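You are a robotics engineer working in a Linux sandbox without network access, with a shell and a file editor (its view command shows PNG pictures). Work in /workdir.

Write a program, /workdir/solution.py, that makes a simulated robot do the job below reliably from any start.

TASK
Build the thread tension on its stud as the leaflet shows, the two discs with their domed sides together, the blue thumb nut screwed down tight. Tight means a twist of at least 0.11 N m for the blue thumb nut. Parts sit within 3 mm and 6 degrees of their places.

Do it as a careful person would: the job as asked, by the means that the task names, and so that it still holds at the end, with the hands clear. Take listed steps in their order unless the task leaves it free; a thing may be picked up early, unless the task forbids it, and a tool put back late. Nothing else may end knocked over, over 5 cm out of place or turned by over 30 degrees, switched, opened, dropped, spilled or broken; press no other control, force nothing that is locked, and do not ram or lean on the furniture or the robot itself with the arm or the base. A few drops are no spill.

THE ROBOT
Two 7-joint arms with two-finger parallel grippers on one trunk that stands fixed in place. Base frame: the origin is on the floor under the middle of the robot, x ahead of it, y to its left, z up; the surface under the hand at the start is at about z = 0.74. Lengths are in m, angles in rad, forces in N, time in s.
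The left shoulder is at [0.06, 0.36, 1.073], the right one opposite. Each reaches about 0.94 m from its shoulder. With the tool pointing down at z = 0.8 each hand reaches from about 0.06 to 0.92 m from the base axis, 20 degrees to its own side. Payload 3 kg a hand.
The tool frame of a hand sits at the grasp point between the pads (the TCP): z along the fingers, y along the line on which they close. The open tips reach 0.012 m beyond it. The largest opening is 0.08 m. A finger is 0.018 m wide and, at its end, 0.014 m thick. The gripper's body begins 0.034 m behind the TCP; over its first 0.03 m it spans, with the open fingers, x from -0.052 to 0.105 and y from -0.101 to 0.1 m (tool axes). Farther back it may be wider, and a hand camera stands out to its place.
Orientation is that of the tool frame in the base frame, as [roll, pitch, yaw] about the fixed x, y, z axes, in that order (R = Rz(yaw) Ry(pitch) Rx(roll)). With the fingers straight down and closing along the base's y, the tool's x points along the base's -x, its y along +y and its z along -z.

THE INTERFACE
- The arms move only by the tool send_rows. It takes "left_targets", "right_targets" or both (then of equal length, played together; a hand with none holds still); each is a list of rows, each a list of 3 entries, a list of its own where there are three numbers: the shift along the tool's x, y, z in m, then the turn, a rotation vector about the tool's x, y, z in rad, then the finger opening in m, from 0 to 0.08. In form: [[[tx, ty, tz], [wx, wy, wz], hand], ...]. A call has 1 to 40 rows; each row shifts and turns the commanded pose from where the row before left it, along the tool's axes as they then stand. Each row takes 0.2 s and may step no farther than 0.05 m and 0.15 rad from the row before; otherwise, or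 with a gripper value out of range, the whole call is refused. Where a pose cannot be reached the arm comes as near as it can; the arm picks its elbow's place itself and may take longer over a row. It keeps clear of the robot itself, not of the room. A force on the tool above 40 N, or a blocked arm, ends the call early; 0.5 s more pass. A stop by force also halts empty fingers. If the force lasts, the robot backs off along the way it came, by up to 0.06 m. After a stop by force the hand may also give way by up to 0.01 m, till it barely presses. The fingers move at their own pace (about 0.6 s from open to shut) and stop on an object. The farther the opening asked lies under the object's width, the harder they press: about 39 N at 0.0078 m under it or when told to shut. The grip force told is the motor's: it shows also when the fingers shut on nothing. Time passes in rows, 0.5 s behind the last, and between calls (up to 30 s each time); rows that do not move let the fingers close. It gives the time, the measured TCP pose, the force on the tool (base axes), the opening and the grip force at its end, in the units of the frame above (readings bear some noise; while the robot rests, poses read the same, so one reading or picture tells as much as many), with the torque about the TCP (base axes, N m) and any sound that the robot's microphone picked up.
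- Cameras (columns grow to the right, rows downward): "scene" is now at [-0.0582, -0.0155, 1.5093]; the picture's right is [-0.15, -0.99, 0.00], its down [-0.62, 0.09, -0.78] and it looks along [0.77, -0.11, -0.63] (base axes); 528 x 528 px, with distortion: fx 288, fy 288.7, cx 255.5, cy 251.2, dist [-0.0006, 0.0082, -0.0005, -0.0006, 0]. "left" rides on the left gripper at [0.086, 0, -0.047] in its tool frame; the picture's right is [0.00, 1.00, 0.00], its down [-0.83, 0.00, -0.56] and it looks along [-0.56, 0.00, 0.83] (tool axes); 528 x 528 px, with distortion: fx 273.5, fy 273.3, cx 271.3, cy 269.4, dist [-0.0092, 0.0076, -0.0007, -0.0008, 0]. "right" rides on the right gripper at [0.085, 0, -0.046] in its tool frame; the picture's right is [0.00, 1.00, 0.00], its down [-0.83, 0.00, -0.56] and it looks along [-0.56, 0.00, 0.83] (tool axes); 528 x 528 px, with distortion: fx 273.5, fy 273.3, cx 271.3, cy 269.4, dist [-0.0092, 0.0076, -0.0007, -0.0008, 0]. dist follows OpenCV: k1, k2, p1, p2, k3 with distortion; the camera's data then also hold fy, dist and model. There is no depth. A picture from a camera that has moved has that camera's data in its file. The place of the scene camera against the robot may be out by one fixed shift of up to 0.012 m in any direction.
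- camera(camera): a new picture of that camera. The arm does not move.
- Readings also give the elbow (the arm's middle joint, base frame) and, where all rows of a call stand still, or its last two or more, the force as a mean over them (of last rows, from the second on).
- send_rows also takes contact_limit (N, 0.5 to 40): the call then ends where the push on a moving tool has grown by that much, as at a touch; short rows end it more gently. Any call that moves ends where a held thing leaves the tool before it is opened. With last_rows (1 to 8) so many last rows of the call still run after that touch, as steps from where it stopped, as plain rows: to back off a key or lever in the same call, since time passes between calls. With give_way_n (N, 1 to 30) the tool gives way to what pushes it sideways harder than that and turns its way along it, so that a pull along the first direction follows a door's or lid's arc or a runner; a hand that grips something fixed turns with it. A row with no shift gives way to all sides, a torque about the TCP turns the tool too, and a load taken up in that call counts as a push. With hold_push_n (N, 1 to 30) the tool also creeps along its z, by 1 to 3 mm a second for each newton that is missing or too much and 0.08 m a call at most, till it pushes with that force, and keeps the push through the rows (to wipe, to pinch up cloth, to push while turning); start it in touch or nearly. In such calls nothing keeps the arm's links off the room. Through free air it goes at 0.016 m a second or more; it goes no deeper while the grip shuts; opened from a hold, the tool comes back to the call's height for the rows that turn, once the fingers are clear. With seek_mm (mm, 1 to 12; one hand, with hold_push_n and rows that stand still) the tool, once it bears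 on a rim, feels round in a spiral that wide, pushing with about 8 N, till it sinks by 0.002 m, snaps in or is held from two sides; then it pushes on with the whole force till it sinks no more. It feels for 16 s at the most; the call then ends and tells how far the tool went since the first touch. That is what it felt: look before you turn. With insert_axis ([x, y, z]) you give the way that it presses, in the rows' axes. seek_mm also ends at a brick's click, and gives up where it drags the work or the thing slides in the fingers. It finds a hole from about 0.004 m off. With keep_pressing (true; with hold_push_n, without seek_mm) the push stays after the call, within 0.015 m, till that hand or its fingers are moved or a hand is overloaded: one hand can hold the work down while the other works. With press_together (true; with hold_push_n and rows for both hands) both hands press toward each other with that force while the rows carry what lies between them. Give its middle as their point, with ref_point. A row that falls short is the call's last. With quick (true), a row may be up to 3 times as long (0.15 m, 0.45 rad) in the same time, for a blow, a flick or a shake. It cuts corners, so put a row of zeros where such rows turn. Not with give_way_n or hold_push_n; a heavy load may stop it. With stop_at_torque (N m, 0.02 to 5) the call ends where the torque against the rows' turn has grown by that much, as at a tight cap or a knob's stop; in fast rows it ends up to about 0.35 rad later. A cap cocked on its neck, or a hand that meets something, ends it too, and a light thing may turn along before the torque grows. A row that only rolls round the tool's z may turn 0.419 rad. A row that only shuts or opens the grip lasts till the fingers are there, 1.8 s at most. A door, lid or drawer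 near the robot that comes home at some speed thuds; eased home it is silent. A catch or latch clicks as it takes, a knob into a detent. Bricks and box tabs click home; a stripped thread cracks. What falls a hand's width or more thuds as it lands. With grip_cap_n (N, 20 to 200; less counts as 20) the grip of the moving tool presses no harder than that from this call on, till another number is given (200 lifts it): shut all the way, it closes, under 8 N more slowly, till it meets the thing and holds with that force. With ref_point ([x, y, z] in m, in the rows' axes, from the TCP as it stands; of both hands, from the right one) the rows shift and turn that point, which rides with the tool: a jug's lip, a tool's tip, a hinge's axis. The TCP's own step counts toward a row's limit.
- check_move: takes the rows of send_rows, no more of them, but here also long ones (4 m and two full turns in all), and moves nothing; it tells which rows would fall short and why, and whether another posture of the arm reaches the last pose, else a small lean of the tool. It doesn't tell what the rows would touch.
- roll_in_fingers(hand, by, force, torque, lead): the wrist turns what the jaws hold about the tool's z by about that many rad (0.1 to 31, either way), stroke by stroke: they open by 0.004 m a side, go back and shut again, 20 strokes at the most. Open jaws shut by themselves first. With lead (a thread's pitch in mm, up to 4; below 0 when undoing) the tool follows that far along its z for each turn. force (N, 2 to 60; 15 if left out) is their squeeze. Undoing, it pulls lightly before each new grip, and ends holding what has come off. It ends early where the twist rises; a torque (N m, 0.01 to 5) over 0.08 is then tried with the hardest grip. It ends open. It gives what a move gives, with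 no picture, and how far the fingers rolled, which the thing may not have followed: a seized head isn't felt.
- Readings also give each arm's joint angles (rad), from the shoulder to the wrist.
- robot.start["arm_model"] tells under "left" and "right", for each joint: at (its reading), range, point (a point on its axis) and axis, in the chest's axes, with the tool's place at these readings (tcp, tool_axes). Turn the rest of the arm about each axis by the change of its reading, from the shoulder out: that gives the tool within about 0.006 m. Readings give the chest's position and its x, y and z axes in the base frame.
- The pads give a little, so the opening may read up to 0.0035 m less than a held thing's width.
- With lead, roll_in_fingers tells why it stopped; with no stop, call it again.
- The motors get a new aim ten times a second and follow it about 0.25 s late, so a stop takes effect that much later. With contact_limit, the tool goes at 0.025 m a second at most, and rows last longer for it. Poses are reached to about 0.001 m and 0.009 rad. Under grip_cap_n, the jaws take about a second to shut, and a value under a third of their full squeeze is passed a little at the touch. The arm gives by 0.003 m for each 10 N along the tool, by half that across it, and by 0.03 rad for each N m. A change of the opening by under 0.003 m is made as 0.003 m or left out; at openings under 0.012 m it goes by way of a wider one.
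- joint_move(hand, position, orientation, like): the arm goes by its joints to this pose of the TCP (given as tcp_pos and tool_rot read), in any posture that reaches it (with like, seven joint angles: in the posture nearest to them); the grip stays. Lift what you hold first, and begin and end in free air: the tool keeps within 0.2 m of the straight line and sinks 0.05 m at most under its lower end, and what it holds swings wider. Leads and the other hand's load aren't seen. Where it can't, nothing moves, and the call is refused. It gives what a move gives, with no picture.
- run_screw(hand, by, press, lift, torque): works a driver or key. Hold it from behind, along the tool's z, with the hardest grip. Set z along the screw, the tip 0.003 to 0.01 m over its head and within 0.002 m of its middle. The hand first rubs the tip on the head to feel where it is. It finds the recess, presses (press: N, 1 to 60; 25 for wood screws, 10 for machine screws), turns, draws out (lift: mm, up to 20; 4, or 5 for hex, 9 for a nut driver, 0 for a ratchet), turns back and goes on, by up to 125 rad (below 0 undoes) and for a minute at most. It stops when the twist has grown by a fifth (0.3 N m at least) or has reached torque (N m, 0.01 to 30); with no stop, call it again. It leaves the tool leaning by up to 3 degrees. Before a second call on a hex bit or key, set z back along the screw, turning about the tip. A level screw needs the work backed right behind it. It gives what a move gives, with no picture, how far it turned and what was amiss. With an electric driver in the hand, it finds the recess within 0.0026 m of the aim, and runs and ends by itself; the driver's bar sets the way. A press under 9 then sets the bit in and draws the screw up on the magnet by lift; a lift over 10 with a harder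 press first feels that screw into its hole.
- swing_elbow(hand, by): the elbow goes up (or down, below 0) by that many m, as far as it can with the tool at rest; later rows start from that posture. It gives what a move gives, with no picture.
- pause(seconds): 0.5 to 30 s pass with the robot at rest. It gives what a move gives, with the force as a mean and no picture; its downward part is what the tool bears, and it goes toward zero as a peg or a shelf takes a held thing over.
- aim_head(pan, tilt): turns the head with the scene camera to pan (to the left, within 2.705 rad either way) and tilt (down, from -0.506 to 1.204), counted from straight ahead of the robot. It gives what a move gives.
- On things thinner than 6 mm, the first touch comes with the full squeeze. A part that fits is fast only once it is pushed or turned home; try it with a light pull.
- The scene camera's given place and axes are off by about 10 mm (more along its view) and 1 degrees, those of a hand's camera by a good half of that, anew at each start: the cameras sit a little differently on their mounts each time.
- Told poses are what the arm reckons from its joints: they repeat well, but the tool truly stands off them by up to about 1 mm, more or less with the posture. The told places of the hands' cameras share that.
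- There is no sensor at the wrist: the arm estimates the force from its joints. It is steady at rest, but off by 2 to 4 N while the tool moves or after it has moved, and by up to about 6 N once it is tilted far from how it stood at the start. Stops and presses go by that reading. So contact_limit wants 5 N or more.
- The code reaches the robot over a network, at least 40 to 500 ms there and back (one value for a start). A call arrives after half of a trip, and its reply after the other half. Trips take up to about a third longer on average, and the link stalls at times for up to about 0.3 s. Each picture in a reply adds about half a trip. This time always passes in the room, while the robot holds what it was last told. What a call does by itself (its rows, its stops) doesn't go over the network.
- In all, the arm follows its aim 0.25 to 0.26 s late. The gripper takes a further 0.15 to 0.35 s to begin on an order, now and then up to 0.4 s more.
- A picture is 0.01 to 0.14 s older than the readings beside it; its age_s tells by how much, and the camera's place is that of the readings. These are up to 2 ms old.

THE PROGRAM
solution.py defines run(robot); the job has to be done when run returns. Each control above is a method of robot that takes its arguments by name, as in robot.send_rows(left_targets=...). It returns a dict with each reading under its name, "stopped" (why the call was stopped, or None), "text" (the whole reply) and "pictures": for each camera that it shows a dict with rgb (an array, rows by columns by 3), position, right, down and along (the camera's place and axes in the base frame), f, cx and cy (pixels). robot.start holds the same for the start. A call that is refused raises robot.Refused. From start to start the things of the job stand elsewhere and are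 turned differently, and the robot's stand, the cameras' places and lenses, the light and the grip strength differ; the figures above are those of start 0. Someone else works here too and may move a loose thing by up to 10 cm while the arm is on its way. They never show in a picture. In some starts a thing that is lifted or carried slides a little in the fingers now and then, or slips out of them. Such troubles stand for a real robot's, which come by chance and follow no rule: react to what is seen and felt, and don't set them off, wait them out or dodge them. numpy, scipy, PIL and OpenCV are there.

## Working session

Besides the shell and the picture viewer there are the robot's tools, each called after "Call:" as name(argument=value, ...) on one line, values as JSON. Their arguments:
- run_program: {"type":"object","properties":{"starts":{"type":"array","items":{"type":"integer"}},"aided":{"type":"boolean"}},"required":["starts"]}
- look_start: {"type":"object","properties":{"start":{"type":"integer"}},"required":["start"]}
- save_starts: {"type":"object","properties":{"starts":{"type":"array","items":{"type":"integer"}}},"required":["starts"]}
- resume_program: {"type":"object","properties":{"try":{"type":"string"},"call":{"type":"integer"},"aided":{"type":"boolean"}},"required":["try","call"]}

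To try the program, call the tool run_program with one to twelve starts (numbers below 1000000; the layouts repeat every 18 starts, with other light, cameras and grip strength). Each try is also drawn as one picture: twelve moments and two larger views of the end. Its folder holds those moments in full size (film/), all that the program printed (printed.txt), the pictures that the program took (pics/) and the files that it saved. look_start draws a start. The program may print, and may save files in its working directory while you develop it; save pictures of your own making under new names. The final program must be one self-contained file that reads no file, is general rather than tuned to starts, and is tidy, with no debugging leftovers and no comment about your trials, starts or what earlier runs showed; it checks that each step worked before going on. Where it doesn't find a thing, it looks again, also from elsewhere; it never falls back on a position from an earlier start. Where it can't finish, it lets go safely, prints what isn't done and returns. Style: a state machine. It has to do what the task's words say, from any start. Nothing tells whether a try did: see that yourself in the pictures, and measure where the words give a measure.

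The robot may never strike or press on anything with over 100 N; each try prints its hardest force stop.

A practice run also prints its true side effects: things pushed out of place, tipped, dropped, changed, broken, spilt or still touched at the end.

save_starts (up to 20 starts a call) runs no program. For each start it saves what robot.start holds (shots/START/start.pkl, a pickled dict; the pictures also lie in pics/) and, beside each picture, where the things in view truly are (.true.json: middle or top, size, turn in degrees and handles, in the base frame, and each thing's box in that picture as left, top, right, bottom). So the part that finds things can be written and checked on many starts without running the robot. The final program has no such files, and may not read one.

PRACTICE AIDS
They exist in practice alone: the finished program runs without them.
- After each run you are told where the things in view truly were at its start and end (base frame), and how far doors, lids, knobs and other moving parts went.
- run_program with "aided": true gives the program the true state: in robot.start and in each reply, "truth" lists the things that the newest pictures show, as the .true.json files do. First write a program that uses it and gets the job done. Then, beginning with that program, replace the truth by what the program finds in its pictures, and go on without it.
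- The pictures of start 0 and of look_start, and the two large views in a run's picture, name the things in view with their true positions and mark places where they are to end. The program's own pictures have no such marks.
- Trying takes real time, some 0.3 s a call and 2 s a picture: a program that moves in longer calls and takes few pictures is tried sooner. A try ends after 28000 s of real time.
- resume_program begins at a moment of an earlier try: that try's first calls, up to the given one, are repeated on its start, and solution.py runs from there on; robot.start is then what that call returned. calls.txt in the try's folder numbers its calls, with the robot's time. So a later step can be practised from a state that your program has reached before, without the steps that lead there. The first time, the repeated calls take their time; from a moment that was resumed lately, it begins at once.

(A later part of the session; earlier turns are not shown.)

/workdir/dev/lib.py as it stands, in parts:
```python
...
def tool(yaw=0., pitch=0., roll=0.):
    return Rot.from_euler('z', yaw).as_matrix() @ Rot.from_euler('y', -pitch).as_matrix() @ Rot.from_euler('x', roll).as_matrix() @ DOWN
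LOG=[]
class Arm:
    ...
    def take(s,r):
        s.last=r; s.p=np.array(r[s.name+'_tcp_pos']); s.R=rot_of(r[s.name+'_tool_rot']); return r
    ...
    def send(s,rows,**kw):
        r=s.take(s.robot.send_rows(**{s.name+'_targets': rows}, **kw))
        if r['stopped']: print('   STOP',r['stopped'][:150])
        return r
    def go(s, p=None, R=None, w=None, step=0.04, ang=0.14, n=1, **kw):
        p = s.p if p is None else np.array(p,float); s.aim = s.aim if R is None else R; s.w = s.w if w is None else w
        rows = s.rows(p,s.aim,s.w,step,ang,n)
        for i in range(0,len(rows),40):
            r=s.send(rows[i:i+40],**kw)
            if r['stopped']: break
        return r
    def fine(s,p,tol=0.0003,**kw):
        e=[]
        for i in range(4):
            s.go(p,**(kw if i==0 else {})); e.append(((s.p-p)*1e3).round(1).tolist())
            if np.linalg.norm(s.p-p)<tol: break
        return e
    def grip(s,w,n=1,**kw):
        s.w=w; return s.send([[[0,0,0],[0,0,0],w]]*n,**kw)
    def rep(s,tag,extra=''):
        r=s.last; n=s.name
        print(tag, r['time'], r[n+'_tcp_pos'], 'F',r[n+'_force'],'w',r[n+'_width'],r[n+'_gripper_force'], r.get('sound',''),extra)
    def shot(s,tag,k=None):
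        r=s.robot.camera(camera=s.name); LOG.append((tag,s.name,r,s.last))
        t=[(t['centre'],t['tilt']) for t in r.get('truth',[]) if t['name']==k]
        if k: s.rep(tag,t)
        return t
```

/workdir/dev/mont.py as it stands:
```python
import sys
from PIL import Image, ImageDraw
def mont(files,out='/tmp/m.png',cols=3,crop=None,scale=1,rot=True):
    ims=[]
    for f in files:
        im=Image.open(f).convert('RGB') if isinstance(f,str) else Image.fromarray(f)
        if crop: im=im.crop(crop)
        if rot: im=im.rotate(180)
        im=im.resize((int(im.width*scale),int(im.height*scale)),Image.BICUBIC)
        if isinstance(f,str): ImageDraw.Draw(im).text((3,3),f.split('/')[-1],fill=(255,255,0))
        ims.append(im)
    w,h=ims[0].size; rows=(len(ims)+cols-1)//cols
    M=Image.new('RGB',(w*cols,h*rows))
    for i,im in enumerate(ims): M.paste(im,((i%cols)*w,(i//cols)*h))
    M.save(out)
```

Call:
run_program(starts=[0], aided=true)

```text
start 0: the program crashed; ended at 134 s after 97 calls; force stops 0; side effects: none; picture: runs/006_start0/film.png
truly, at the start (base frame, m): red felt washer middle [0.577, -0.3, 0.764], turned -79.0 degrees; tension disc middle [0.658, 0.07, 0.764], turned -107.0 degrees; tension disc middle [0.589, -0.365, 0.764], turned -79.0 degrees; brass release washer middle [0.618, -0.056, 0.764], turned -107.0 degrees; cone spring middle [0.677, 0.133, 0.771], turned -107.0 degrees; black stop washer middle [0.565, -0.235, 0.764], turned -79.0 degrees; blue thumb nut middle [0.638, 0.007, 0.768], turned -107.0 degrees; short peg board middle [0.577, -0.3, 0.753], turned -79.0 degrees; long peg board middle [0.648, 0.038, 0.753], turned -107.0 degrees
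truly, at the end (base frame, m): 
 56.4 [0.6688, -0.1752, 0.8646] F [0.3, -0.7, -0.6] w 0.0404 0.0  [([0.67, -0.175, 0.78], 0)]
===== ('tension disc', 0)
[[0.8, 0.4, 0.5], [-0.2, -0.2, 0.1]]
shut 66.7 [0.6567, 0.0697, 0.7709] F [0.6, -0.1, 0.0] w 0.032 26.8  [([0.658, 0.069, 0.764], 0), ([0.589, -0.365, 0.764], 180)]
   STOP stopped in row 5 (right hand): the force on the tool changed by as much as was asked; the commanded pose now lies on the row's line, as far along as t
touch 77.2 [0.5002, -0.0997, 0.7524] F [0.5, 0.3, 0.6] w 0.032 27.3  [([0.501, -0.1, 0.746], 0), ([0.589, -0.365, 0.764], 180)]
table 80.7 [0.499, -0.1005, 0.7821] F [1.9, 1.4, -1.4] w 0.046 0.1  [([0.501, -0.1, 0.742], 0), ([0.589, -0.365, 0.764], 180)]
   STOP stopped in row 5 (right hand): the force on the tool changed by as much as was asked; the commanded pose now lies on the row's line, as far along as t
tips 88.3 [0.4997, -0.1, 0.7524] F [1.9, -0.7, 0.4] w 0.046 0.0  
tshut 91.4 [0.4997, -0.1, 0.7524] F [2.0, -0.7, 1.0] w 0.032 26.3  [([0.501, -0.1, 0.742], 0), ([0.589, -0.365, 0.764], 180)]
over 97.3 [0.668, -0.1749, 0.8594] F [0.1, 0.3, 0.7] w 0.032 27.0  [([0.669, -0.175, 0.849], 0), ([0.589, -0.365, 0.764], 180)]
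[[-0.5, 0.1, -0.2], [0.6, 0.0, -0.1], [0.1, -0.2, -0.2]]
on 104.6 [0.6677, -0.1753, 0.821] F [1.4, -1.3, 1.4] w 0.032 26.8  [([0.669, -0.175, 0.811], 0), ([0.589, -0.365, 0.764], 180)]
after 108.3 [0.6689, -0.1758, 0.8646] F [1.3, 0.3, -0.7] w 0.044 0.1  [([0.669, -0.175, 0.784], 0), ([0.589, -0.365, 0.764], 180)]
===== ('tension disc', 180)
[[0.7, 0.2, -0.3], [0.3, 0.2, -0.4], [-0.8, 0.2, -0.5], [0.2, -0.7, 0.7]]
shut 120.8 [0.5882, -0.3657, 0.7716] F [0.4, 1.8, 0.1] w 0.0324 27.2  [([0.669, -0.175, 0.784], 0), ([0.59, -0.366, 0.764], 179)]
   STOP stopped in row 5 (right hand): the force on the tool changed by as much as was asked; the commanded pose now lies on the row's line, as far along as t
touch 130.1 [0.5003, -0.0997, 0.7524] F [1.3, 0.3, 1.3] w 0.0324 26.6  [([0.669, -0.175, 0.784], 0), ([0.502, -0.1, 0.745], 179)]
table 133.3 [0.5, -0.1005, 0.7826] F [1.2, 0.5, -1.2] w 0.0464 0.2  []
Traceback (most recent call last):
  File "solution.py", line 67, in run
    t=min(t,key=lambda t:np.linalg.norm(np.array(t[0])-Q)); Q[:2]=(t[0]+B)[:2]
ValueError: min() iterable argument is empty
```

```bash
cd /workdir; sed 's/the force on the tool changed.*//' runs/006_start0/printed.txt | cut -c1-200 | head -62
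```

```text
===== ('red felt washer', 0)
[[0.2, -0.5, -1.4], [0.2, 0.5, 0.5], [0.3, -0.5, 0.2], [0.0, 0.0, -0.1]]
shut 14.9 [0.5758, -0.2997, 0.7711] F [1.2, 0.6, -1.0] w 0.0288 27.0  [([0.577, -0.3, 0.764], 0)]
   STOP stopped in row 4 (right hand): 
touch 24.0 [0.5004, -0.1002, 0.7525] F [2.1, -1.3, 2.2] w 0.0288 27.2  [([0.502, -0.1, 0.746], 0)]
table 27.2 [0.5001, -0.1004, 0.7817] F [-0.1, -0.4, -0.8] w 0.0416 0.1  [([0.502, -0.1, 0.742], 0)]
   STOP stopped in row 4 (right hand): 
tips 34.4 [0.5013, -0.0999, 0.7523] F [-0.2, -0.6, 0.5] w 0.0416 0.1  
tshut 37.7 [0.5003, -0.0995, 0.7525] F [-0.4, 0.6, -0.9] w 0.0284 26.7  [([0.502, -0.1, 0.742], 0)]
over 43.8 [0.669, -0.1747, 0.8596] F [0.0, 0.7, -1.3] w 0.0284 26.7  [([0.67, -0.175, 0.849], 0)]
[[-0.9, -0.4, 0.4], [-0.1, 0.3, -0.8], [0.0, 0.2, 0.3], [0.2, -0.1, 0.2]]
on 52.8 [0.6683, -0.1751, 0.8204] F [0.8, 0.0, 1.2] w 0.0284 27.0  [([0.669, -0.175, 0.81], 1)]
after 56.4 [0.6688, -0.1752, 0.8646] F [0.3, -0.7, -0.6] w 0.0404 0.0  [([0.67, -0.175, 0.78], 0)]
===== ('tension disc', 0)
[[0.8, 0.4, 0.5], [-0.2, -0.2, 0.1]]
shut 66.7 [0.6567, 0.0697, 0.7709] F [0.6, -0.1, 0.0] w 0.032 26.8  [([0.658, 0.069, 0.764], 0), ([0.589, -0.365, 0.764], 180)]
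   STOP stopped in row 5 (right hand): 
touch 77.2 [0.5002, -0.0997, 0.7524] F [0.5, 0.3, 0.6] w 0.032 27.3  [([0.501, -0.1, 0.746], 0), ([0.589, -0.365, 0.764], 180)]
table 80.7 [0.499, -0.1005, 0.7821] F [1.9, 1.4, -1.4] w 0.046 0.1  [([0.501, -0.1, 0.742], 0), ([0.589, -0.365, 0.764], 180)]
   STOP stopped in row 5 (right hand): 
tips 88.3 [0.4997, -0.1, 0.7524] F [1.9, -0.7, 0.4] w 0.046 0.0  
tshut 91.4 [0.4997, -0.1, 0.7524] F [2.0, -0.7, 1.0] w 0.032 26.3  [([0.501, -0.1, 0.742], 0), ([0.589, -0.365, 0.764], 180)]
over 97.3 [0.668, -0.1749, 0.8594] F [0.1, 0.3, 0.7] w 0.032 27.0  [([0.669, -0.175, 0.849], 0), ([0.589, -0.365, 0.764], 180)]
[[-0.5, 0.1, -0.2], [0.6, 0.0, -0.1], [0.1, -0.2, -0.2]]
on 104.6 [0.6677, -0.1753, 0.821] F [1.4, -1.3, 1.4] w 0.032 26.8  [([0.669, -0.175, 0.811], 0), ([0.589, -0.365, 0.764], 180)]
after 108.3 [0.6689, -0.1758, 0.8646] F [1.3, 0.3, -0.7] w 0.044 0.1  [([0.669, -0.175, 0.784], 0), ([0.589, -0.365, 0.764], 180)]
===== ('tension disc', 180)
[[0.7, 0.2, -0.3], [0.3, 0.2, -0.4], [-0.8, 0.2, -0.5], [0.2, -0.7, 0.7]]
shut 120.8 [0.5882, -0.3657, 0.7716] F [0.4, 1.8, 0.1] w 0.0324 27.2  [([0.669, -0.175, 0.784], 0), ([0.59, -0.366, 0.764], 179)]
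   STOP stopped in row 5 (right hand): 
touch 130.1 [0.5003, -0.0997, 0.7524] F [1.3, 0.3, 1.3] w 0.0324 26.6  [([0.669, -0.175, 0.784], 0), ([0.502, -0.1, 0.745], 179)]
table 133.3 [0.5, -0.1005, 0.7826] F [1.2, 0.5, -1.2] w 0.0464 0.2  []
Traceback (most recent call last):
  File "solution.py", line 67, in run
    t=min(t,key=lambda t:np.linalg.norm(np.array(t[0])-Q)); Q[:2]=(t[0]+B)[:2]
ValueError: min() iterable argument is empty
```

```bash
cd /workdir/dev; python3 -c "
from mont import *; import glob
f=sorted(glob.glob('../runs/006_start0/pics/*.png'))
f=[x for x in f if '000_' not in x]
mont([f[-1],f[-2],f[-3],f[-7],f[-8],f[-9]],'/tmp/a.png',3,scale=1)
"; tail -5 ../runs/006_start0/calls.txt
```

```text
93 130.1 s send_rows
94 130.5 s camera
95 132.1 s send_rows
96 133.3 s send_rows
97 133.7 s camera
```

View /tmp/a.png

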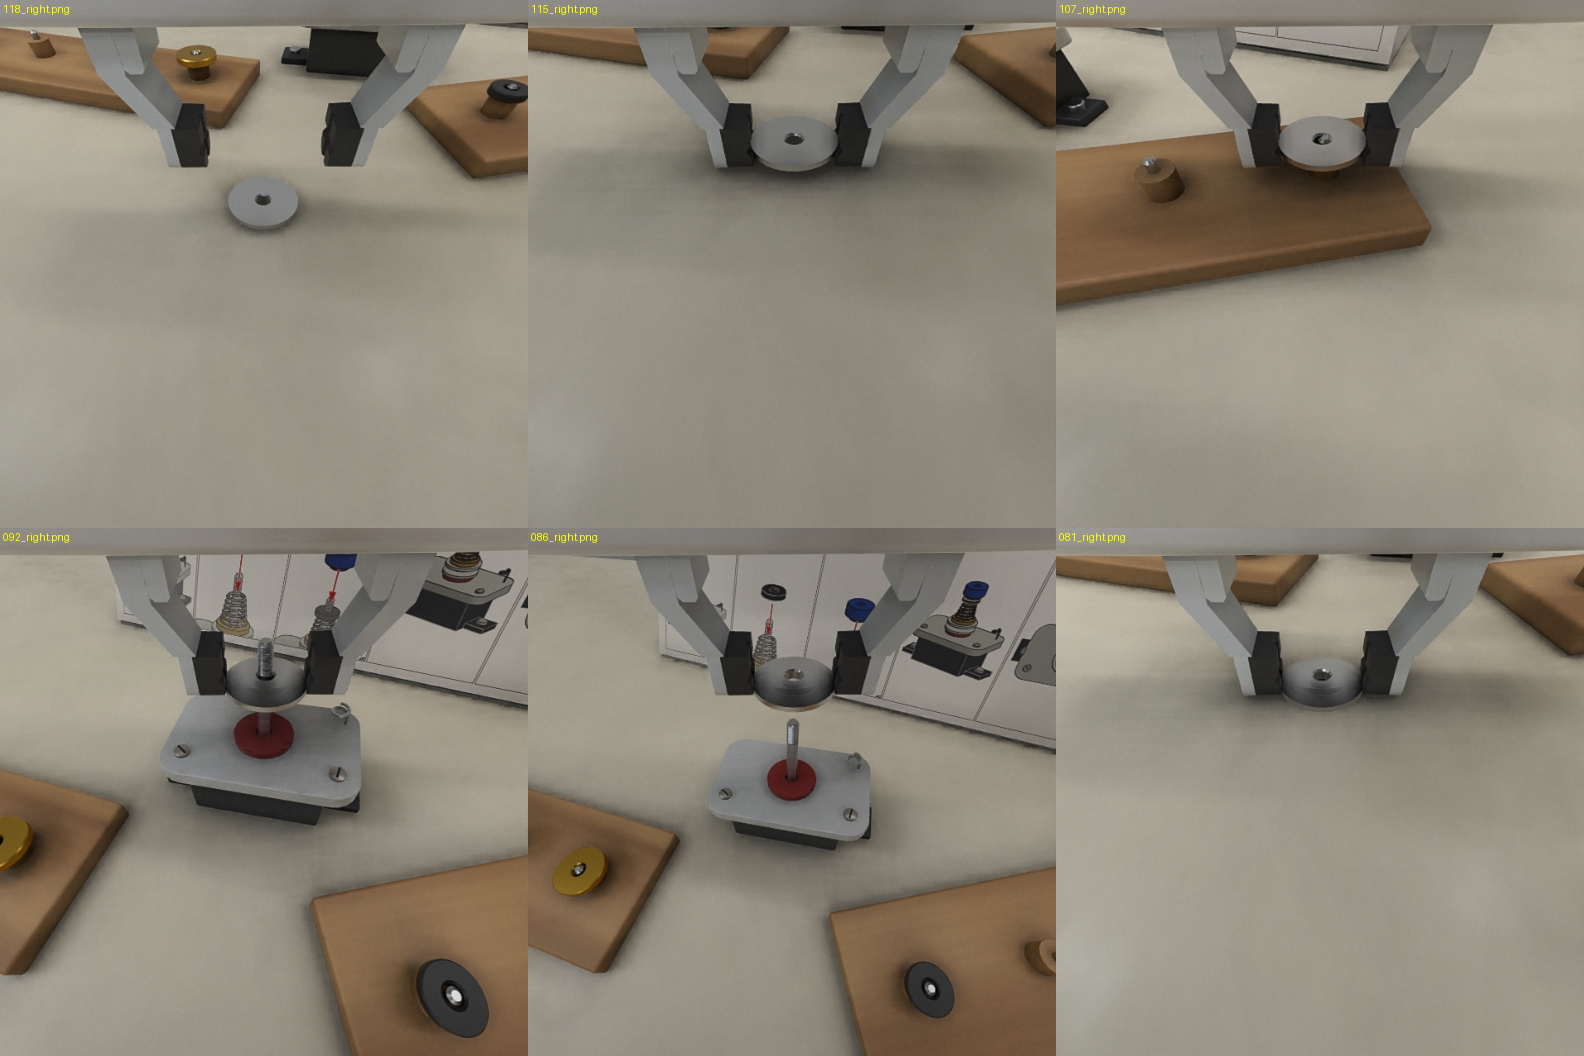

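```bash
cd /workdir; cat > dev/e5.py <<'EOF'
def run(robot):
    A=Arm(robot,'right'); A.aim=tool(0,0)
    T={('tension disc',180):[.502,-.1,.742],('brass release washer',0):[0.618, -0.056, 0.764],('cone spring',0):[0.677, 0.133, 0.771],('black stop washer',0):[0.565, -0.235, 0.764],('blue thumb nut',0):[0.638, 0.007, 0.768]}
    S=np.array([0.669,-0.1753,0.8255]); B=np.array([-0.001,0,0])
    for k,d in [(('tension disc',180),.034),(('brass release washer',0),.027),(('cone spring',0),.023),(('black stop washer',0),.02),(('blue thumb nut',0),.024)]:
        print('=====',k); n=k[0]
        c=np.array(T[k])+B; c[2]=0.764 if 'nut' not in n else 0.768
        Q=np.array([0.501,-0.1,0.757])
        if 'disc' not in n:
            A.go(c+[0,0,0.06],tool(0,0),d+0.016)
            A.go(c+[0,0,0.025]); A.shot('hover')
            A.fine(c+[0,0,0.007],step=0.01); A.shot('open')
            A.grip(0,grip_cap_n=30); A.shot('shut',n)
            A.go(c+[0,0,0.02],step=0.005); A.go([c[0],c[1],0.81])
        if 'disc' not in n and 'brass' not in n:
            A.go([Q[0],Q[1],0.81]); A.go(Q)
            A.go(Q-[0,0,0.012],step=0.002,contact_limit=5); A.shot('touch',n)
            A.grip(d+0.012); A.go(Q+[0,0,0.025]); t=A.shot('table',n)
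            if t: t=min(t,key=lambda t:np.linalg.norm(np.array(t[0])-Q)); Q[:2]=(t[0]+B)[:2]
        if 'brass' not in n:
            A.fine(Q); A.go(Q-[0,0,0.012],step=0.002,contact_limit=5)
            A.go(A.p+[0,0,0.0005]); A.grip(0); A.shot('tshut',n)
            A.go(Q+[0,0,0.01],step=0.004)
        A.go([A.p[0],A.p[1],0.86]); 
        A.go([S[0]+B[0],S[1],0.86]); A.shot('over',n)
        A.fine(S+B+[0,0,0.016],step=0.01)
        A.go(S+B+[0,0,-0.005],step=0.002,contact_limit=6); A.shot('on',n)
        pickle.dump(LOG,open('log.pkl','wb'))
        if 'nut' in n: break
        if A.last['stopped']:
            r=A.send([[[0,0,0],[0,0,0],0]]*3,hold_push_n=6,seek_mm=3); print(r['text'].split('time:')[0], r['text'][-300:]); A.shot('seek',n)
        A.grip(d+0.01); A.go(S+[0,0,0.04]); A.shot('after',n)
EOF
cat dev/lib.py dev/e5.py > solution.py
```

```text
(no output)
```

Call:
resume_program(try="006_start0", call=96, aided=true)

```text
start 0: the program ran to its end; ended at 350 s after 158 calls; force stops 0; side effects: tension thumb is still touched; picture: runs/007_start0/film.png
truly, at the start (base frame, m): red felt washer middle [0.577, -0.3, 0.764], turned -79.0 degrees; tension disc middle [0.658, 0.07, 0.764], turned -107.0 degrees; tension disc middle [0.589, -0.365, 0.764], turned -79.0 degrees; brass release washer middle [0.618, -0.056, 0.764], turned -107.0 degrees; cone spring middle [0.677, 0.133, 0.771], turned -107.0 degrees; black stop washer middle [0.565, -0.235, 0.764], turned -79.0 degrees; blue thumb nut middle [0.638, 0.007, 0.768], turned -107.0 degrees; short peg board middle [0.577, -0.3, 0.753], turned -79.0 degrees; long peg board middle [0.648, 0.038, 0.753], turned -107.0 degrees
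truly, at the end (base frame, m): tension disc middle [0.669, -0.175, 0.784], turned -108.0 degrees; tension disc middle [0.669, -0.175, 0.789], turned -77.0 degrees; brass release washer middle [0.669, -0.175, 0.793], turned -107.0 degrees; cone spring middle [0.668, -0.174, 0.804], turned -102.0 degrees; black stop washer middle [0.669, -0.175, 0.814], turned -78.0 degrees; blue thumb nut middle [0.669, -0.175, 0.828], turned -106.0 degrees; short peg board middle [0.577, -0.3, 0.753], turned -80.0 degrees; leaflet middle [0.883, -0.258, 0.873], turned -112.0 degrees; long peg board middle [0.648, 0.038, 0.753], turned -107.0 degrees
.0] w 0.0188 26.9  [([0.502, -0.1, 0.745], 0)]
table 265.8 [0.5006, -0.1001, 0.7816] F [1.1, 0.0, -2.7] w 0.032 0.1  [([0.502, -0.1, 0.742], 0)]
   STOP stopped in row 4 (right hand): the force on the tool changed by as much as was asked; the commanded pose now lies on the row's line, as far along as t
tshut 275.9 [0.5013, -0.1003, 0.7526] F [0.4, -0.5, 0.1] w 0.0184 26.6  [([0.502, -0.1, 0.742], 0)]
over 282.2 [0.6677, -0.1763, 0.8606] F [0.1, 0.1, -0.6] w 0.0184 26.8  [([0.669, -0.176, 0.85], 1)]
   STOP stopped in row 11 (right hand): the force on the tool changed by as much as was asked; the commanded pose now lies on the row's line, as far along as 
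on 291.2 [0.6682, -0.1751, 0.825] F [1.2, -0.6, -0.2] w 0.0184 26.5  [([0.669, -0.175, 0.814], 0)]
   STOP stopped in row 3 (right hand): it sank and bears again, or is held from two sides; the commanded pose is now the measured one
 rst touch: [-0.0008, -0.0004, -0.0003]
chest position: [0.0001, 0.0001, 1.073]
chest axes: [[1.0, 0.0, 0.0], [0.0, 1.0, 0.0], [0.0, 0.0, 1.0]]
head pan, tilt: [-0.147, 0.675]
stopped in row 3 (right hand): it sank and bears again, or is held from two sides; the commanded pose is now the measured one
seek 297.1 [0.6677, -0.1758, 0.8247] F [2.3, 1.7, 0.4] w 0.0184 26.8  [([0.669, -0.175, 0.814], 1)]
after 300.8 [0.6684, -0.1749, 0.8657] F [1.1, -0.7, -2.1] w 0.0296 0.1  [([0.669, -0.175, 0.814], 0)]
===== ('blue thumb nut', 0)
shut 312.9 [0.6367, 0.0069, 0.7748] F [1.3, 0.3, 0.0] w 0.0228 27.4  [([0.638, 0.007, 0.768], 0)]
   STOP stopped in row 5 (right hand): the force on the tool changed by as much as was asked; the commanded pose now lies on the row's line, as far along as t
touch 322.1 [0.5018, -0.0994, 0.7529] F [0.1, 0.4, 1.1] w 0.0228 26.8  [([0.503, -0.1, 0.746], 0)]
table 325.5 [0.5012, -0.1004, 0.7823] F [1.5, 0.1, -1.5] w 0.0356 0.1  [([0.503, -0.1, 0.746], 0)]
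   STOP stopped in row 5 (right hand): the force on the tool changed by as much as was asked; the commanded pose now lies on the row's line, as far along as t
tshut 335.8 [0.5019, -0.1002, 0.7526] F [1.6, -0.2, 0.6] w 0.0228 26.4  [([0.503, -0.1, 0.746], 0)]
over 341.8 [0.669, -0.1755, 0.8597] F [-0.1, 0.2, -1.6] w 0.0228 26.6  [([0.67, -0.176, 0.853], 1)]
   STOP stopped in row 5 (right hand): the force on the tool changed by as much as was asked; the commanded pose now lies on the row's line, as far along as t
on 349.5 [0.6682, -0.1751, 0.8351] F [1.7, -1.0, 1.0] w 0.0228 26.7  [([0.669, -0.175, 0.828], 0)]
```

```bash
cd /workdir; ls runs; sed 's/the force on the tool changed.*//' runs/007*/printed.txt | cut -c1-170 | head -30
```

```text
002_start0
003_start0
004_start0
005_start1
005_start10
005_start12
005_start17
005_start5
005_start8
006_start0
007_start0
===== ('tension disc', 180)
   STOP stopped in row 4 (right hand): 
tshut 141.5 [0.5008, -0.1004, 0.7526] F [0.7, -0.8, 1.5] w 0.032 27.0  [([0.669, -0.175, 0.784], 0), ([0.502, -0.1, 0.742], 180)]
over 147.5 [0.6686, -0.174, 0.8605] F [-0.2, -0.5, 1.2] w 0.032 27.5  [([0.669, -0.175, 0.784], 0), ([0.67, -0.175, 0.851], 179)]
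on 156.3 [0.6676, -0.1752, 0.821] F [3.6, 0.5, 2.0] w 0.032 26.6  [([0.669, -0.175, 0.784], 0), ([0.669, -0.175, 0.811], 179)]
after 160.0 [0.6691, -0.1753, 0.8655] F [2.1, 0.9, -1.2] w 0.044 0.0  [([0.669, -0.175, 0.784], 0), ([0.669, -0.175, 0.789], 180)]
===== ('brass release washer', 0)
shut 172.1 [0.617, -0.056, 0.771] F [1.3, 0.4, -0.1] w 0.0256 27.3  [([0.618, -0.056, 0.764], 0)]
over 178.8 [0.6693, -0.1736, 0.8595] F [1.3, 0.4, 0.2] w 0.0256 27.2  [([0.67, -0.175, 0.853], 0)]
on 187.8 [0.6677, -0.1752, 0.8213] F [0.5, -0.1, 2.3] w 0.0256 27.1  [([0.669, -0.175, 0.815], 0)]
after 191.3 [0.6688, -0.175, 0.8653] F [0.9, 0.2, -2.0] w 0.0368 0.1  [([0.669, -0.175, 0.793], 0)]
===== ('cone spring', 0)
shut 201.9 [0.676, 0.1327, 0.7709] F [1.3, 1.0, 0.2] w 0.0212 27.6  [([0.677, 0.133, 0.771], 0)]
   STOP stopped in row 4 (right hand): 
touch 212.9 [0.5002, -0.1007, 0.7524] F [0.9, -0.3, 1.0] w 0.0212 27.1  [([0.501, -0.101, 0.752], 1)]
table 216.5 [0.5005, -0.1006, 0.7817] F [1.5, 1.2, -1.1] w 0.0352 0.1  [([0.501, -0.1, 0.749], 0)]
   STOP stopped in row 5 (right hand): 
tshut 227.0 [0.5001, -0.1005, 0.7524] F [0.7, -0.4, -0.4] w 0.0212 26.5  [([0.501, -0.101, 0.749], 0)]
over 233.0 [0.6677, -0.1755, 0.8598] F [0.5, -0.5, 0.4] w 0.0212 26.7  [([0.669, -0.176, 0.856], 0)]
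on 238.2 [0.6681, -0.1757, 0.8206] F [1.3, 0.4, 1.3] w 0.0212 27.0  [([0.669, -0.176, 0.817], 0)]
after 241.8 [0.669, -0.1747, 0.8656] F [1.4, 0.0, -1.9] w 0.0332 0.1  [([0.669, -0.176, 0.804], 0)]
===== ('black stop washer', 0)
shut 253.9 [0.5641, -0.2352, 0.7709] F [0.9, -0.4, 0.4] w 0.0188 27.1  [([0.565, -0.235, 0.764], 0)]
   STOP stopped in row 4 (right hand): 
touch 262.5 [0.501, -0.0999, 0.7524] F [1.3, -0.1, 1.0] w 0.0188 26.9  [([0.502, -0.1, 0.745], 0)]
table 265.8 [0.5006, -0.1001, 0.7816] F [1.1, 0.0, -2.7] w 0.032 0.1  [([0.502, -0.1, 0.742], 0)]
   STOP stopped in row 4 (right hand): 
tshut 275.9 [0.5013, -0.1003, 0.7526] F [0.4, -0.5, 0.1] w 0.0184 26.6  [([0.502, -0.1, 0.742], 0)]
over 282.2 [0.6677, -0.1763, 0.8606] F [0.1, 0.1, -0.6] w 0.0184 26.8  [([0.669, -0.176, 0.85], 1)]
   STOP stopped in row 11 (right hand): 
```

```bash
cd /workdir; tail -3 runs/007_start0/calls.txt
cat > dev/e6.py <<'EOF'
def run(robot):
    A=Arm(robot,'right'); A.aim=tool(0,0)
    n='blue thumb nut'
    def tr():
        r=robot.camera(camera='right'); LOG.append(('nut','right',r,A.last))
        print('   ',[(t['name'][:4],t['centre'][2],t['yaw'],t['tilt']) for t in r['truth'] if t['name'][:4] in('blue','blac','cone')])
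    for i in range(12):
        r=A.take(robot.roll_in_fingers(hand='right',by=6.28,force=15,torque=0.2,lead=1.0))
        A.rep('roll',r['right_torque']); print('   ',r['stopped'],'|',r['text'].split('head pan')[1][20:], [k for k in r if k not in robot.start]); tr()
        if r['stopped']: break
    pickle.dump(LOG,open('log.pkl','wb'))
EOF
cat dev/lib.py dev/e6.py > solution.py
```

```text
252 347.4 s send_rows
253 349.5 s send_rows
254 350.0 s camera
```

Call:
resume_program(try="007_start0", call=253, aided=true)

```text
start 0: the program ran to its end; ended at 541 s after 14 calls; force stops 0; side effects: none; picture: runs/008_start0/film.png
truly, at the start (base frame, m): red felt washer middle [0.577, -0.3, 0.764], turned -79.0 degrees; tension disc middle [0.658, 0.07, 0.764], turned -107.0 degrees; tension disc middle [0.589, -0.365, 0.764], turned -79.0 degrees; brass release washer middle [0.618, -0.056, 0.764], turned -107.0 degrees; cone spring middle [0.677, 0.133, 0.771], turned -107.0 degrees; black stop washer middle [0.565, -0.235, 0.764], turned -79.0 degrees; blue thumb nut middle [0.638, 0.007, 0.768], turned -107.0 degrees; short peg board middle [0.577, -0.3, 0.753], turned -79.0 degrees; long peg board middle [0.648, 0.038, 0.753], turned -107.0 degrees
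truly, at the end (base frame, m): red felt washer middle [0.67, -0.175, 0.78], turned -79.0 degrees; tension disc middle [0.669, -0.175, 0.784], turned -108.0 degrees; tension disc middle [0.669, -0.175, 0.789], turned -77.0 degrees; brass release washer middle [0.669, -0.175, 0.793], turned -107.0 degrees; cone spring middle [0.668, -0.174, 0.804], turned -102.0 degrees; black stop washer middle [0.669, -0.175, 0.814], turned -78.0 degrees; blue thumb nut middle [0.669, -0.175, 0.822], turned -119.0 degrees; short peg board middle [0.577, -0.3, 0.753], turned -80.0 degrees; leaflet middle [0.883, -0.258, 0.873], turned -112.0 degrees; long peg board middle [0.648, 0.038, 0.753], turned -107.0 degrees
roll 378.1 [0.6686, -0.1752, 0.8344] F [0.9, -1.3, 0.0] w 0.0356 0.1  [-0.01, 0.19, 0.03]
    None | 75]
fingers rolled: 6.283
strokes: 4 ['left_mean force', 'right_mean force', 'fingers rolled', 'strokes']
    [('cone', 0.804, -102.0, 0), ('blac', 0.814, -78.0, 0), ('blue', 0.827, -106.0, 0)]
roll 407.4 [0.6691, -0.1751, 0.8337] F [0.7, 0.3, 0.7] w 0.0356 0.2  [-0.07, 0.22, -0.1]
    None | 75]
fingers rolled: 6.283
strokes: 4 ['left_mean force', 'right_mean force', 'fingers rolled', 'strokes']
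    [('cone', 0.804, -102.0, 0), ('blac', 0.814, -78.0, 0), ('blue', 0.826, -106.0, 0)]
roll 437.2 [0.6693, -0.1751, 0.8332] F [1.6, 0.3, 0.0] w 0.0356 0.1  [-0.13, 0.17, -0.13]
    None | 75]
fingers rolled: 6.283
strokes: 4 ['left_mean force', 'right_mean force', 'fingers rolled', 'strokes']
    [('cone', 0.804, -102.0, 0), ('blac', 0.814, -78.0, 0), ('blue', 0.825, -106.0, 0)]
roll 466.8 [0.6692, -0.175, 0.8323] F [0.1, -0.3, 0.6] w 0.0356 0.0  [-0.05, 0.01, -0.03]
    None | 75]
fingers rolled: 6.283
strokes: 4 ['left_mean force', 'right_mean force', 'fingers rolled', 'strokes']
    [('cone', 0.804, -102.0, 0), ('blac', 0.814, -78.0, 0), ('blue', 0.824, -106.0, 0)]
roll 496.8 [0.669, -0.175, 0.8308] F [0.5, -0.1, 0.0] w 0.0356 0.2  [-0.12, 0.09, 0.14]
    None | 75]
fingers rolled: 6.283
strokes: 4 ['left_mean force', 'right_mean force', 'fingers rolled', 'strokes']
    [('cone', 0.804, -102.0, 0), ('blac', 0.814, -78.0, 0), ('blue', 0.823, -106.0, 0)]
roll 526.8 [0.6688, -0.175, 0.83] F [0.6, 0.5, 0.6] w 0.036 0.0  [-0.22, 0.22, -0.02]
    None | 75]
fingers rolled: 6.283
strokes: 4 ['left_mean force', 'right_mean force', 'fingers rolled', 'strokes']
    [('cone', 0.804, -102.0, 0), ('blac', 0.814, -78.0, 0), ('blue', 0.822, -105.0, 0)]
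roll 540.5 [0.669, -0.175, 0.8299] F [0.0, 0.3, -0.1] w 0.036 0.1  [-0.19, -0.03, -0.18]
    the twist at the wrist rose to the torque asked for | 75]
fingers rolled: 0.035
strokes: 2
stopped: the twist at the wrist rose to the torque asked for ['left_mean force', 'right_mean force', 'fingers rolled', 'strokes']
    [('cone', 0.804, -102.0, 0), ('blac', 0.814, -78.0, 0), ('blue', 0.822, -119.0, 0)]
```

```bash
cd /workdir; cut -c1-420 runs/008*/printed.txt | head -40
```

```text
roll 378.1 [0.6686, -0.1752, 0.8344] F [0.9, -1.3, 0.0] w 0.0356 0.1  [-0.01, 0.19, 0.03]
    None | 75]
fingers rolled: 6.283
strokes: 4 ['left_mean force', 'right_mean force', 'fingers rolled', 'strokes']
    [('cone', 0.804, -102.0, 0), ('blac', 0.814, -78.0, 0), ('blue', 0.827, -106.0, 0)]
roll 407.4 [0.6691, -0.1751, 0.8337] F [0.7, 0.3, 0.7] w 0.0356 0.2  [-0.07, 0.22, -0.1]
    None | 75]
fingers rolled: 6.283
strokes: 4 ['left_mean force', 'right_mean force', 'fingers rolled', 'strokes']
    [('cone', 0.804, -102.0, 0), ('blac', 0.814, -78.0, 0), ('blue', 0.826, -106.0, 0)]
roll 437.2 [0.6693, -0.1751, 0.8332] F [1.6, 0.3, 0.0] w 0.0356 0.1  [-0.13, 0.17, -0.13]
    None | 75]
fingers rolled: 6.283
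strokes: 4 ['left_mean force', 'right_mean force', 'fingers rolled', 'strokes']
    [('cone', 0.804, -102.0, 0), ('blac', 0.814, -78.0, 0), ('blue', 0.825, -106.0, 0)]
roll 466.8 [0.6692, -0.175, 0.8323] F [0.1, -0.3, 0.6] w 0.0356 0.0  [-0.05, 0.01, -0.03]
    None | 75]
fingers rolled: 6.283
strokes: 4 ['left_mean force', 'right_mean force', 'fingers rolled', 'strokes']
    [('cone', 0.804, -102.0, 0), ('blac', 0.814, -78.0, 0), ('blue', 0.824, -106.0, 0)]
roll 496.8 [0.669, -0.175, 0.8308] F [0.5, -0.1, 0.0] w 0.0356 0.2  [-0.12, 0.09, 0.14]
    None | 75]
fingers rolled: 6.283
strokes: 4 ['left_mean force', 'right_mean force', 'fingers rolled', 'strokes']
    [('cone', 0.804, -102.0, 0), ('blac', 0.814, -78.0, 0), ('blue', 0.823, -106.0, 0)]
roll 526.8 [0.6688, -0.175, 0.83] F [0.6, 0.5, 0.6] w 0.036 0.0  [-0.22, 0.22, -0.02]
    None | 75]
fingers rolled: 6.283
strokes: 4 ['left_mean force', 'right_mean force', 'fingers rolled', 'strokes']
    [('cone', 0.804, -102.0, 0), ('blac', 0.814, -78.0, 0), ('blue', 0.822, -105.0, 0)]
roll 540.5 [0.669, -0.175, 0.8299] F [0.0, 0.3, -0.1] w 0.036 0.1  [-0.19, -0.03, -0.18]
    the twist at the wrist rose to the torque asked for | 75]
fingers rolled: 0.035
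strokes: 2
stopped: the twist at the wrist rose to the torque asked for ['left_mean force', 'right_mean force', 'fingers rolled', 'strokes']
    [('cone', 0.804, -102.0, 0), ('blac', 0.814, -78.0, 0), ('blue', 0.822, -119.0, 0)]
```

```bash
cd /workdir
cat > dev/e7.py <<'EOF'
def run(robot):
    A=Arm(robot,'right'); A.aim=tool(0,0)
    def tr():
        r=robot.camera(camera='right'); LOG.append(('nut','right',r,A.last))
        print('   ',[(t['name'][:4],t['centre'][2],t['yaw'],t['tilt']) for t in r['truth'] if t['name'][:4] in('blue','blac')])
    for by,tq in [(31,0.05),(31,0.05),(3,0.12),(3,0.16),(3,0.2),(3,0.2),(3,0.25),(3,0.3),(3,0.4),(3,0.55),(3,0.8)]:
        r=A.take(robot.roll_in_fingers(hand='right',by=by,force=15,torque=tq,lead=1.0))
        print(tq,r['time'],r['right_tcp_pos'],r['right_tool_rot'][2],r['stopped'],r['fingers rolled'],r['strokes'],{k:r[k] for k in r if k not in robot.start and 'mean' not in k and k not in('fingers rolled','strokes')}); tr()
    pickle.dump(LOG,open('log.pkl','wb'))
EOF
cat dev/lib.py dev/e7.py > solution.py
```

```text
(no output)
```

Call:
resume_program(try="007_start0", call=253, aided=true)

```text
start 0: the program ran to its end; ended at 714 s after 22 calls; force stops 0; side effects: none; picture: runs/009_start0/film.png
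truly, at the start (base frame, m): red felt washer middle [0.577, -0.3, 0.764], turned -79.0 degrees; tension disc middle [0.658, 0.07, 0.764], turned -107.0 degrees; tension disc middle [0.589, -0.365, 0.764], turned -79.0 degrees; brass release washer middle [0.618, -0.056, 0.764], turned -107.0 degrees; cone spring middle [0.677, 0.133, 0.771], turned -107.0 degrees; black stop washer middle [0.565, -0.235, 0.764], turned -79.0 degrees; blue thumb nut middle [0.638, 0.007, 0.768], turned -107.0 degrees; short peg board middle [0.577, -0.3, 0.753], turned -79.0 degrees; long peg board middle [0.648, 0.038, 0.753], turned -107.0 degrees
truly, at the end (base frame, m): red felt washer middle [0.67, -0.175, 0.78], turned -79.0 degrees; tension disc middle [0.669, -0.175, 0.784], turned -108.0 degrees; tension disc middle [0.669, -0.175, 0.789], turned -77.0 degrees; brass release washer middle [0.669, -0.175, 0.793], turned -107.0 degrees; cone spring middle [0.668, -0.174, 0.804], turned -103.0 degrees; black stop washer middle [0.669, -0.175, 0.814], turned -78.0 degrees; blue thumb nut middle [0.669, -0.175, 0.822], turned -124.0 degrees; short peg board middle [0.577, -0.3, 0.753], turned -80.0 degrees; leaflet middle [0.883, -0.258, 0.873], turned -112.0 degrees; long peg board middle [0.648, 0.038, 0.753], turned -107.0 degrees
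0.05 424.4 [0.6692, -0.1751, 0.8338] -0.839 None 7.156 10 {}
    [('blac', 0.814, -78.0, 0), ('blue', 0.827, -153.0, 0)]
0.05 493.4 [0.6689, -0.1749, 0.8319] 2.357 None 12.531 8 {}
    [('blac', 0.814, -78.0, 0), ('blue', 0.825, -151.0, 0)]
0.12 511.1 [0.6692, -0.1753, 0.8314] 1.44 None 3.002 2 {}
    [('blac', 0.814, -78.0, 0), ('blue', 0.825, 37.0, 0)]
0.16 536.2 [0.6693, -0.1755, 0.8303] 1.573 None 3.002 3 {}
    [('blac', 0.814, -78.0, 0), ('blue', 0.824, -135.0, 0)]
0.2 560.6 [0.6693, -0.1752, 0.8298] 1.709 None 3.002 3 {}
    [('blac', 0.814, -78.0, 0), ('blue', 0.824, 52.0, 0)]
0.2 584.6 [0.6692, -0.1749, 0.8295] 1.846 None 3.002 3 {}
    [('blac', 0.814, -78.0, 0), ('blue', 0.823, -120.0, 0)]
0.25 609.2 [0.6695, -0.1755, 0.8293] 1.985 None 3.002 3 {}
    [('blac', 0.814, -78.0, 0), ('blue', 0.823, 69.0, 0)]
0.3 640.7 [0.6694, -0.1752, 0.8287] 2.127 None 3.002 4 {}
    [('blac', 0.814, -78.0, 0), ('blue', 0.822, -104.0, 0)]
0.4 667.6 [0.6698, -0.1757, 0.8294] 2.279 None 3.002 3 {}
    [('blac', 0.814, -78.0, 0), ('blue', 0.822, -123.0, 0)]
0.55 687.6 [0.6693, -0.176, 0.8295] 1.379 None 3.002 2 {}
    [('blac', 0.814, -78.0, 0), ('blue', 0.822, -123.0, 0)]
0.8 712.9 [0.6691, -0.1762, 0.8294] 1.525 None 3.002 3 {}
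    [('blac', 0.814, -78.0, 0), ('blue', 0.822, -124.0, 0)]
```

```bash
cd /workdir; cut -c1-260 runs/009*/printed.txt | head -8
```

```text
0.05 424.4 [0.6692, -0.1751, 0.8338] -0.839 None 7.156 10 {}
    [('blac', 0.814, -78.0, 0), ('blue', 0.827, -153.0, 0)]
0.05 493.4 [0.6689, -0.1749, 0.8319] 2.357 None 12.531 8 {}
    [('blac', 0.814, -78.0, 0), ('blue', 0.825, -151.0, 0)]
0.12 511.1 [0.6692, -0.1753, 0.8314] 1.44 None 3.002 2 {}
    [('blac', 0.814, -78.0, 0), ('blue', 0.825, 37.0, 0)]
0.16 536.2 [0.6693, -0.1755, 0.8303] 1.573 None 3.002 3 {}
    [('blac', 0.814, -78.0, 0), ('blue', 0.824, -135.0, 0)]
```

```bash
cd /workdir
cd dev; python3 -c "
from mont import *; import glob
from PIL import Image
import numpy as np
a=Image.open('../runs/003_start0/pics/020_right.png').rotate(180)
b=Image.open('../runs/006_start0/pics/118_right.png').rotate(180)
M=Image.new('RGB',(1600,900))
M.paste(a.crop((330,20,528,180)).resize((990,800),Image.BICUBIC),(0,0))
M.paste(b.crop((310,90,385,180)).resize((600,720),Image.BICUBIC),(1000,0))
M.save('/tmp/a.png')
"
```

```text
(no output)
```

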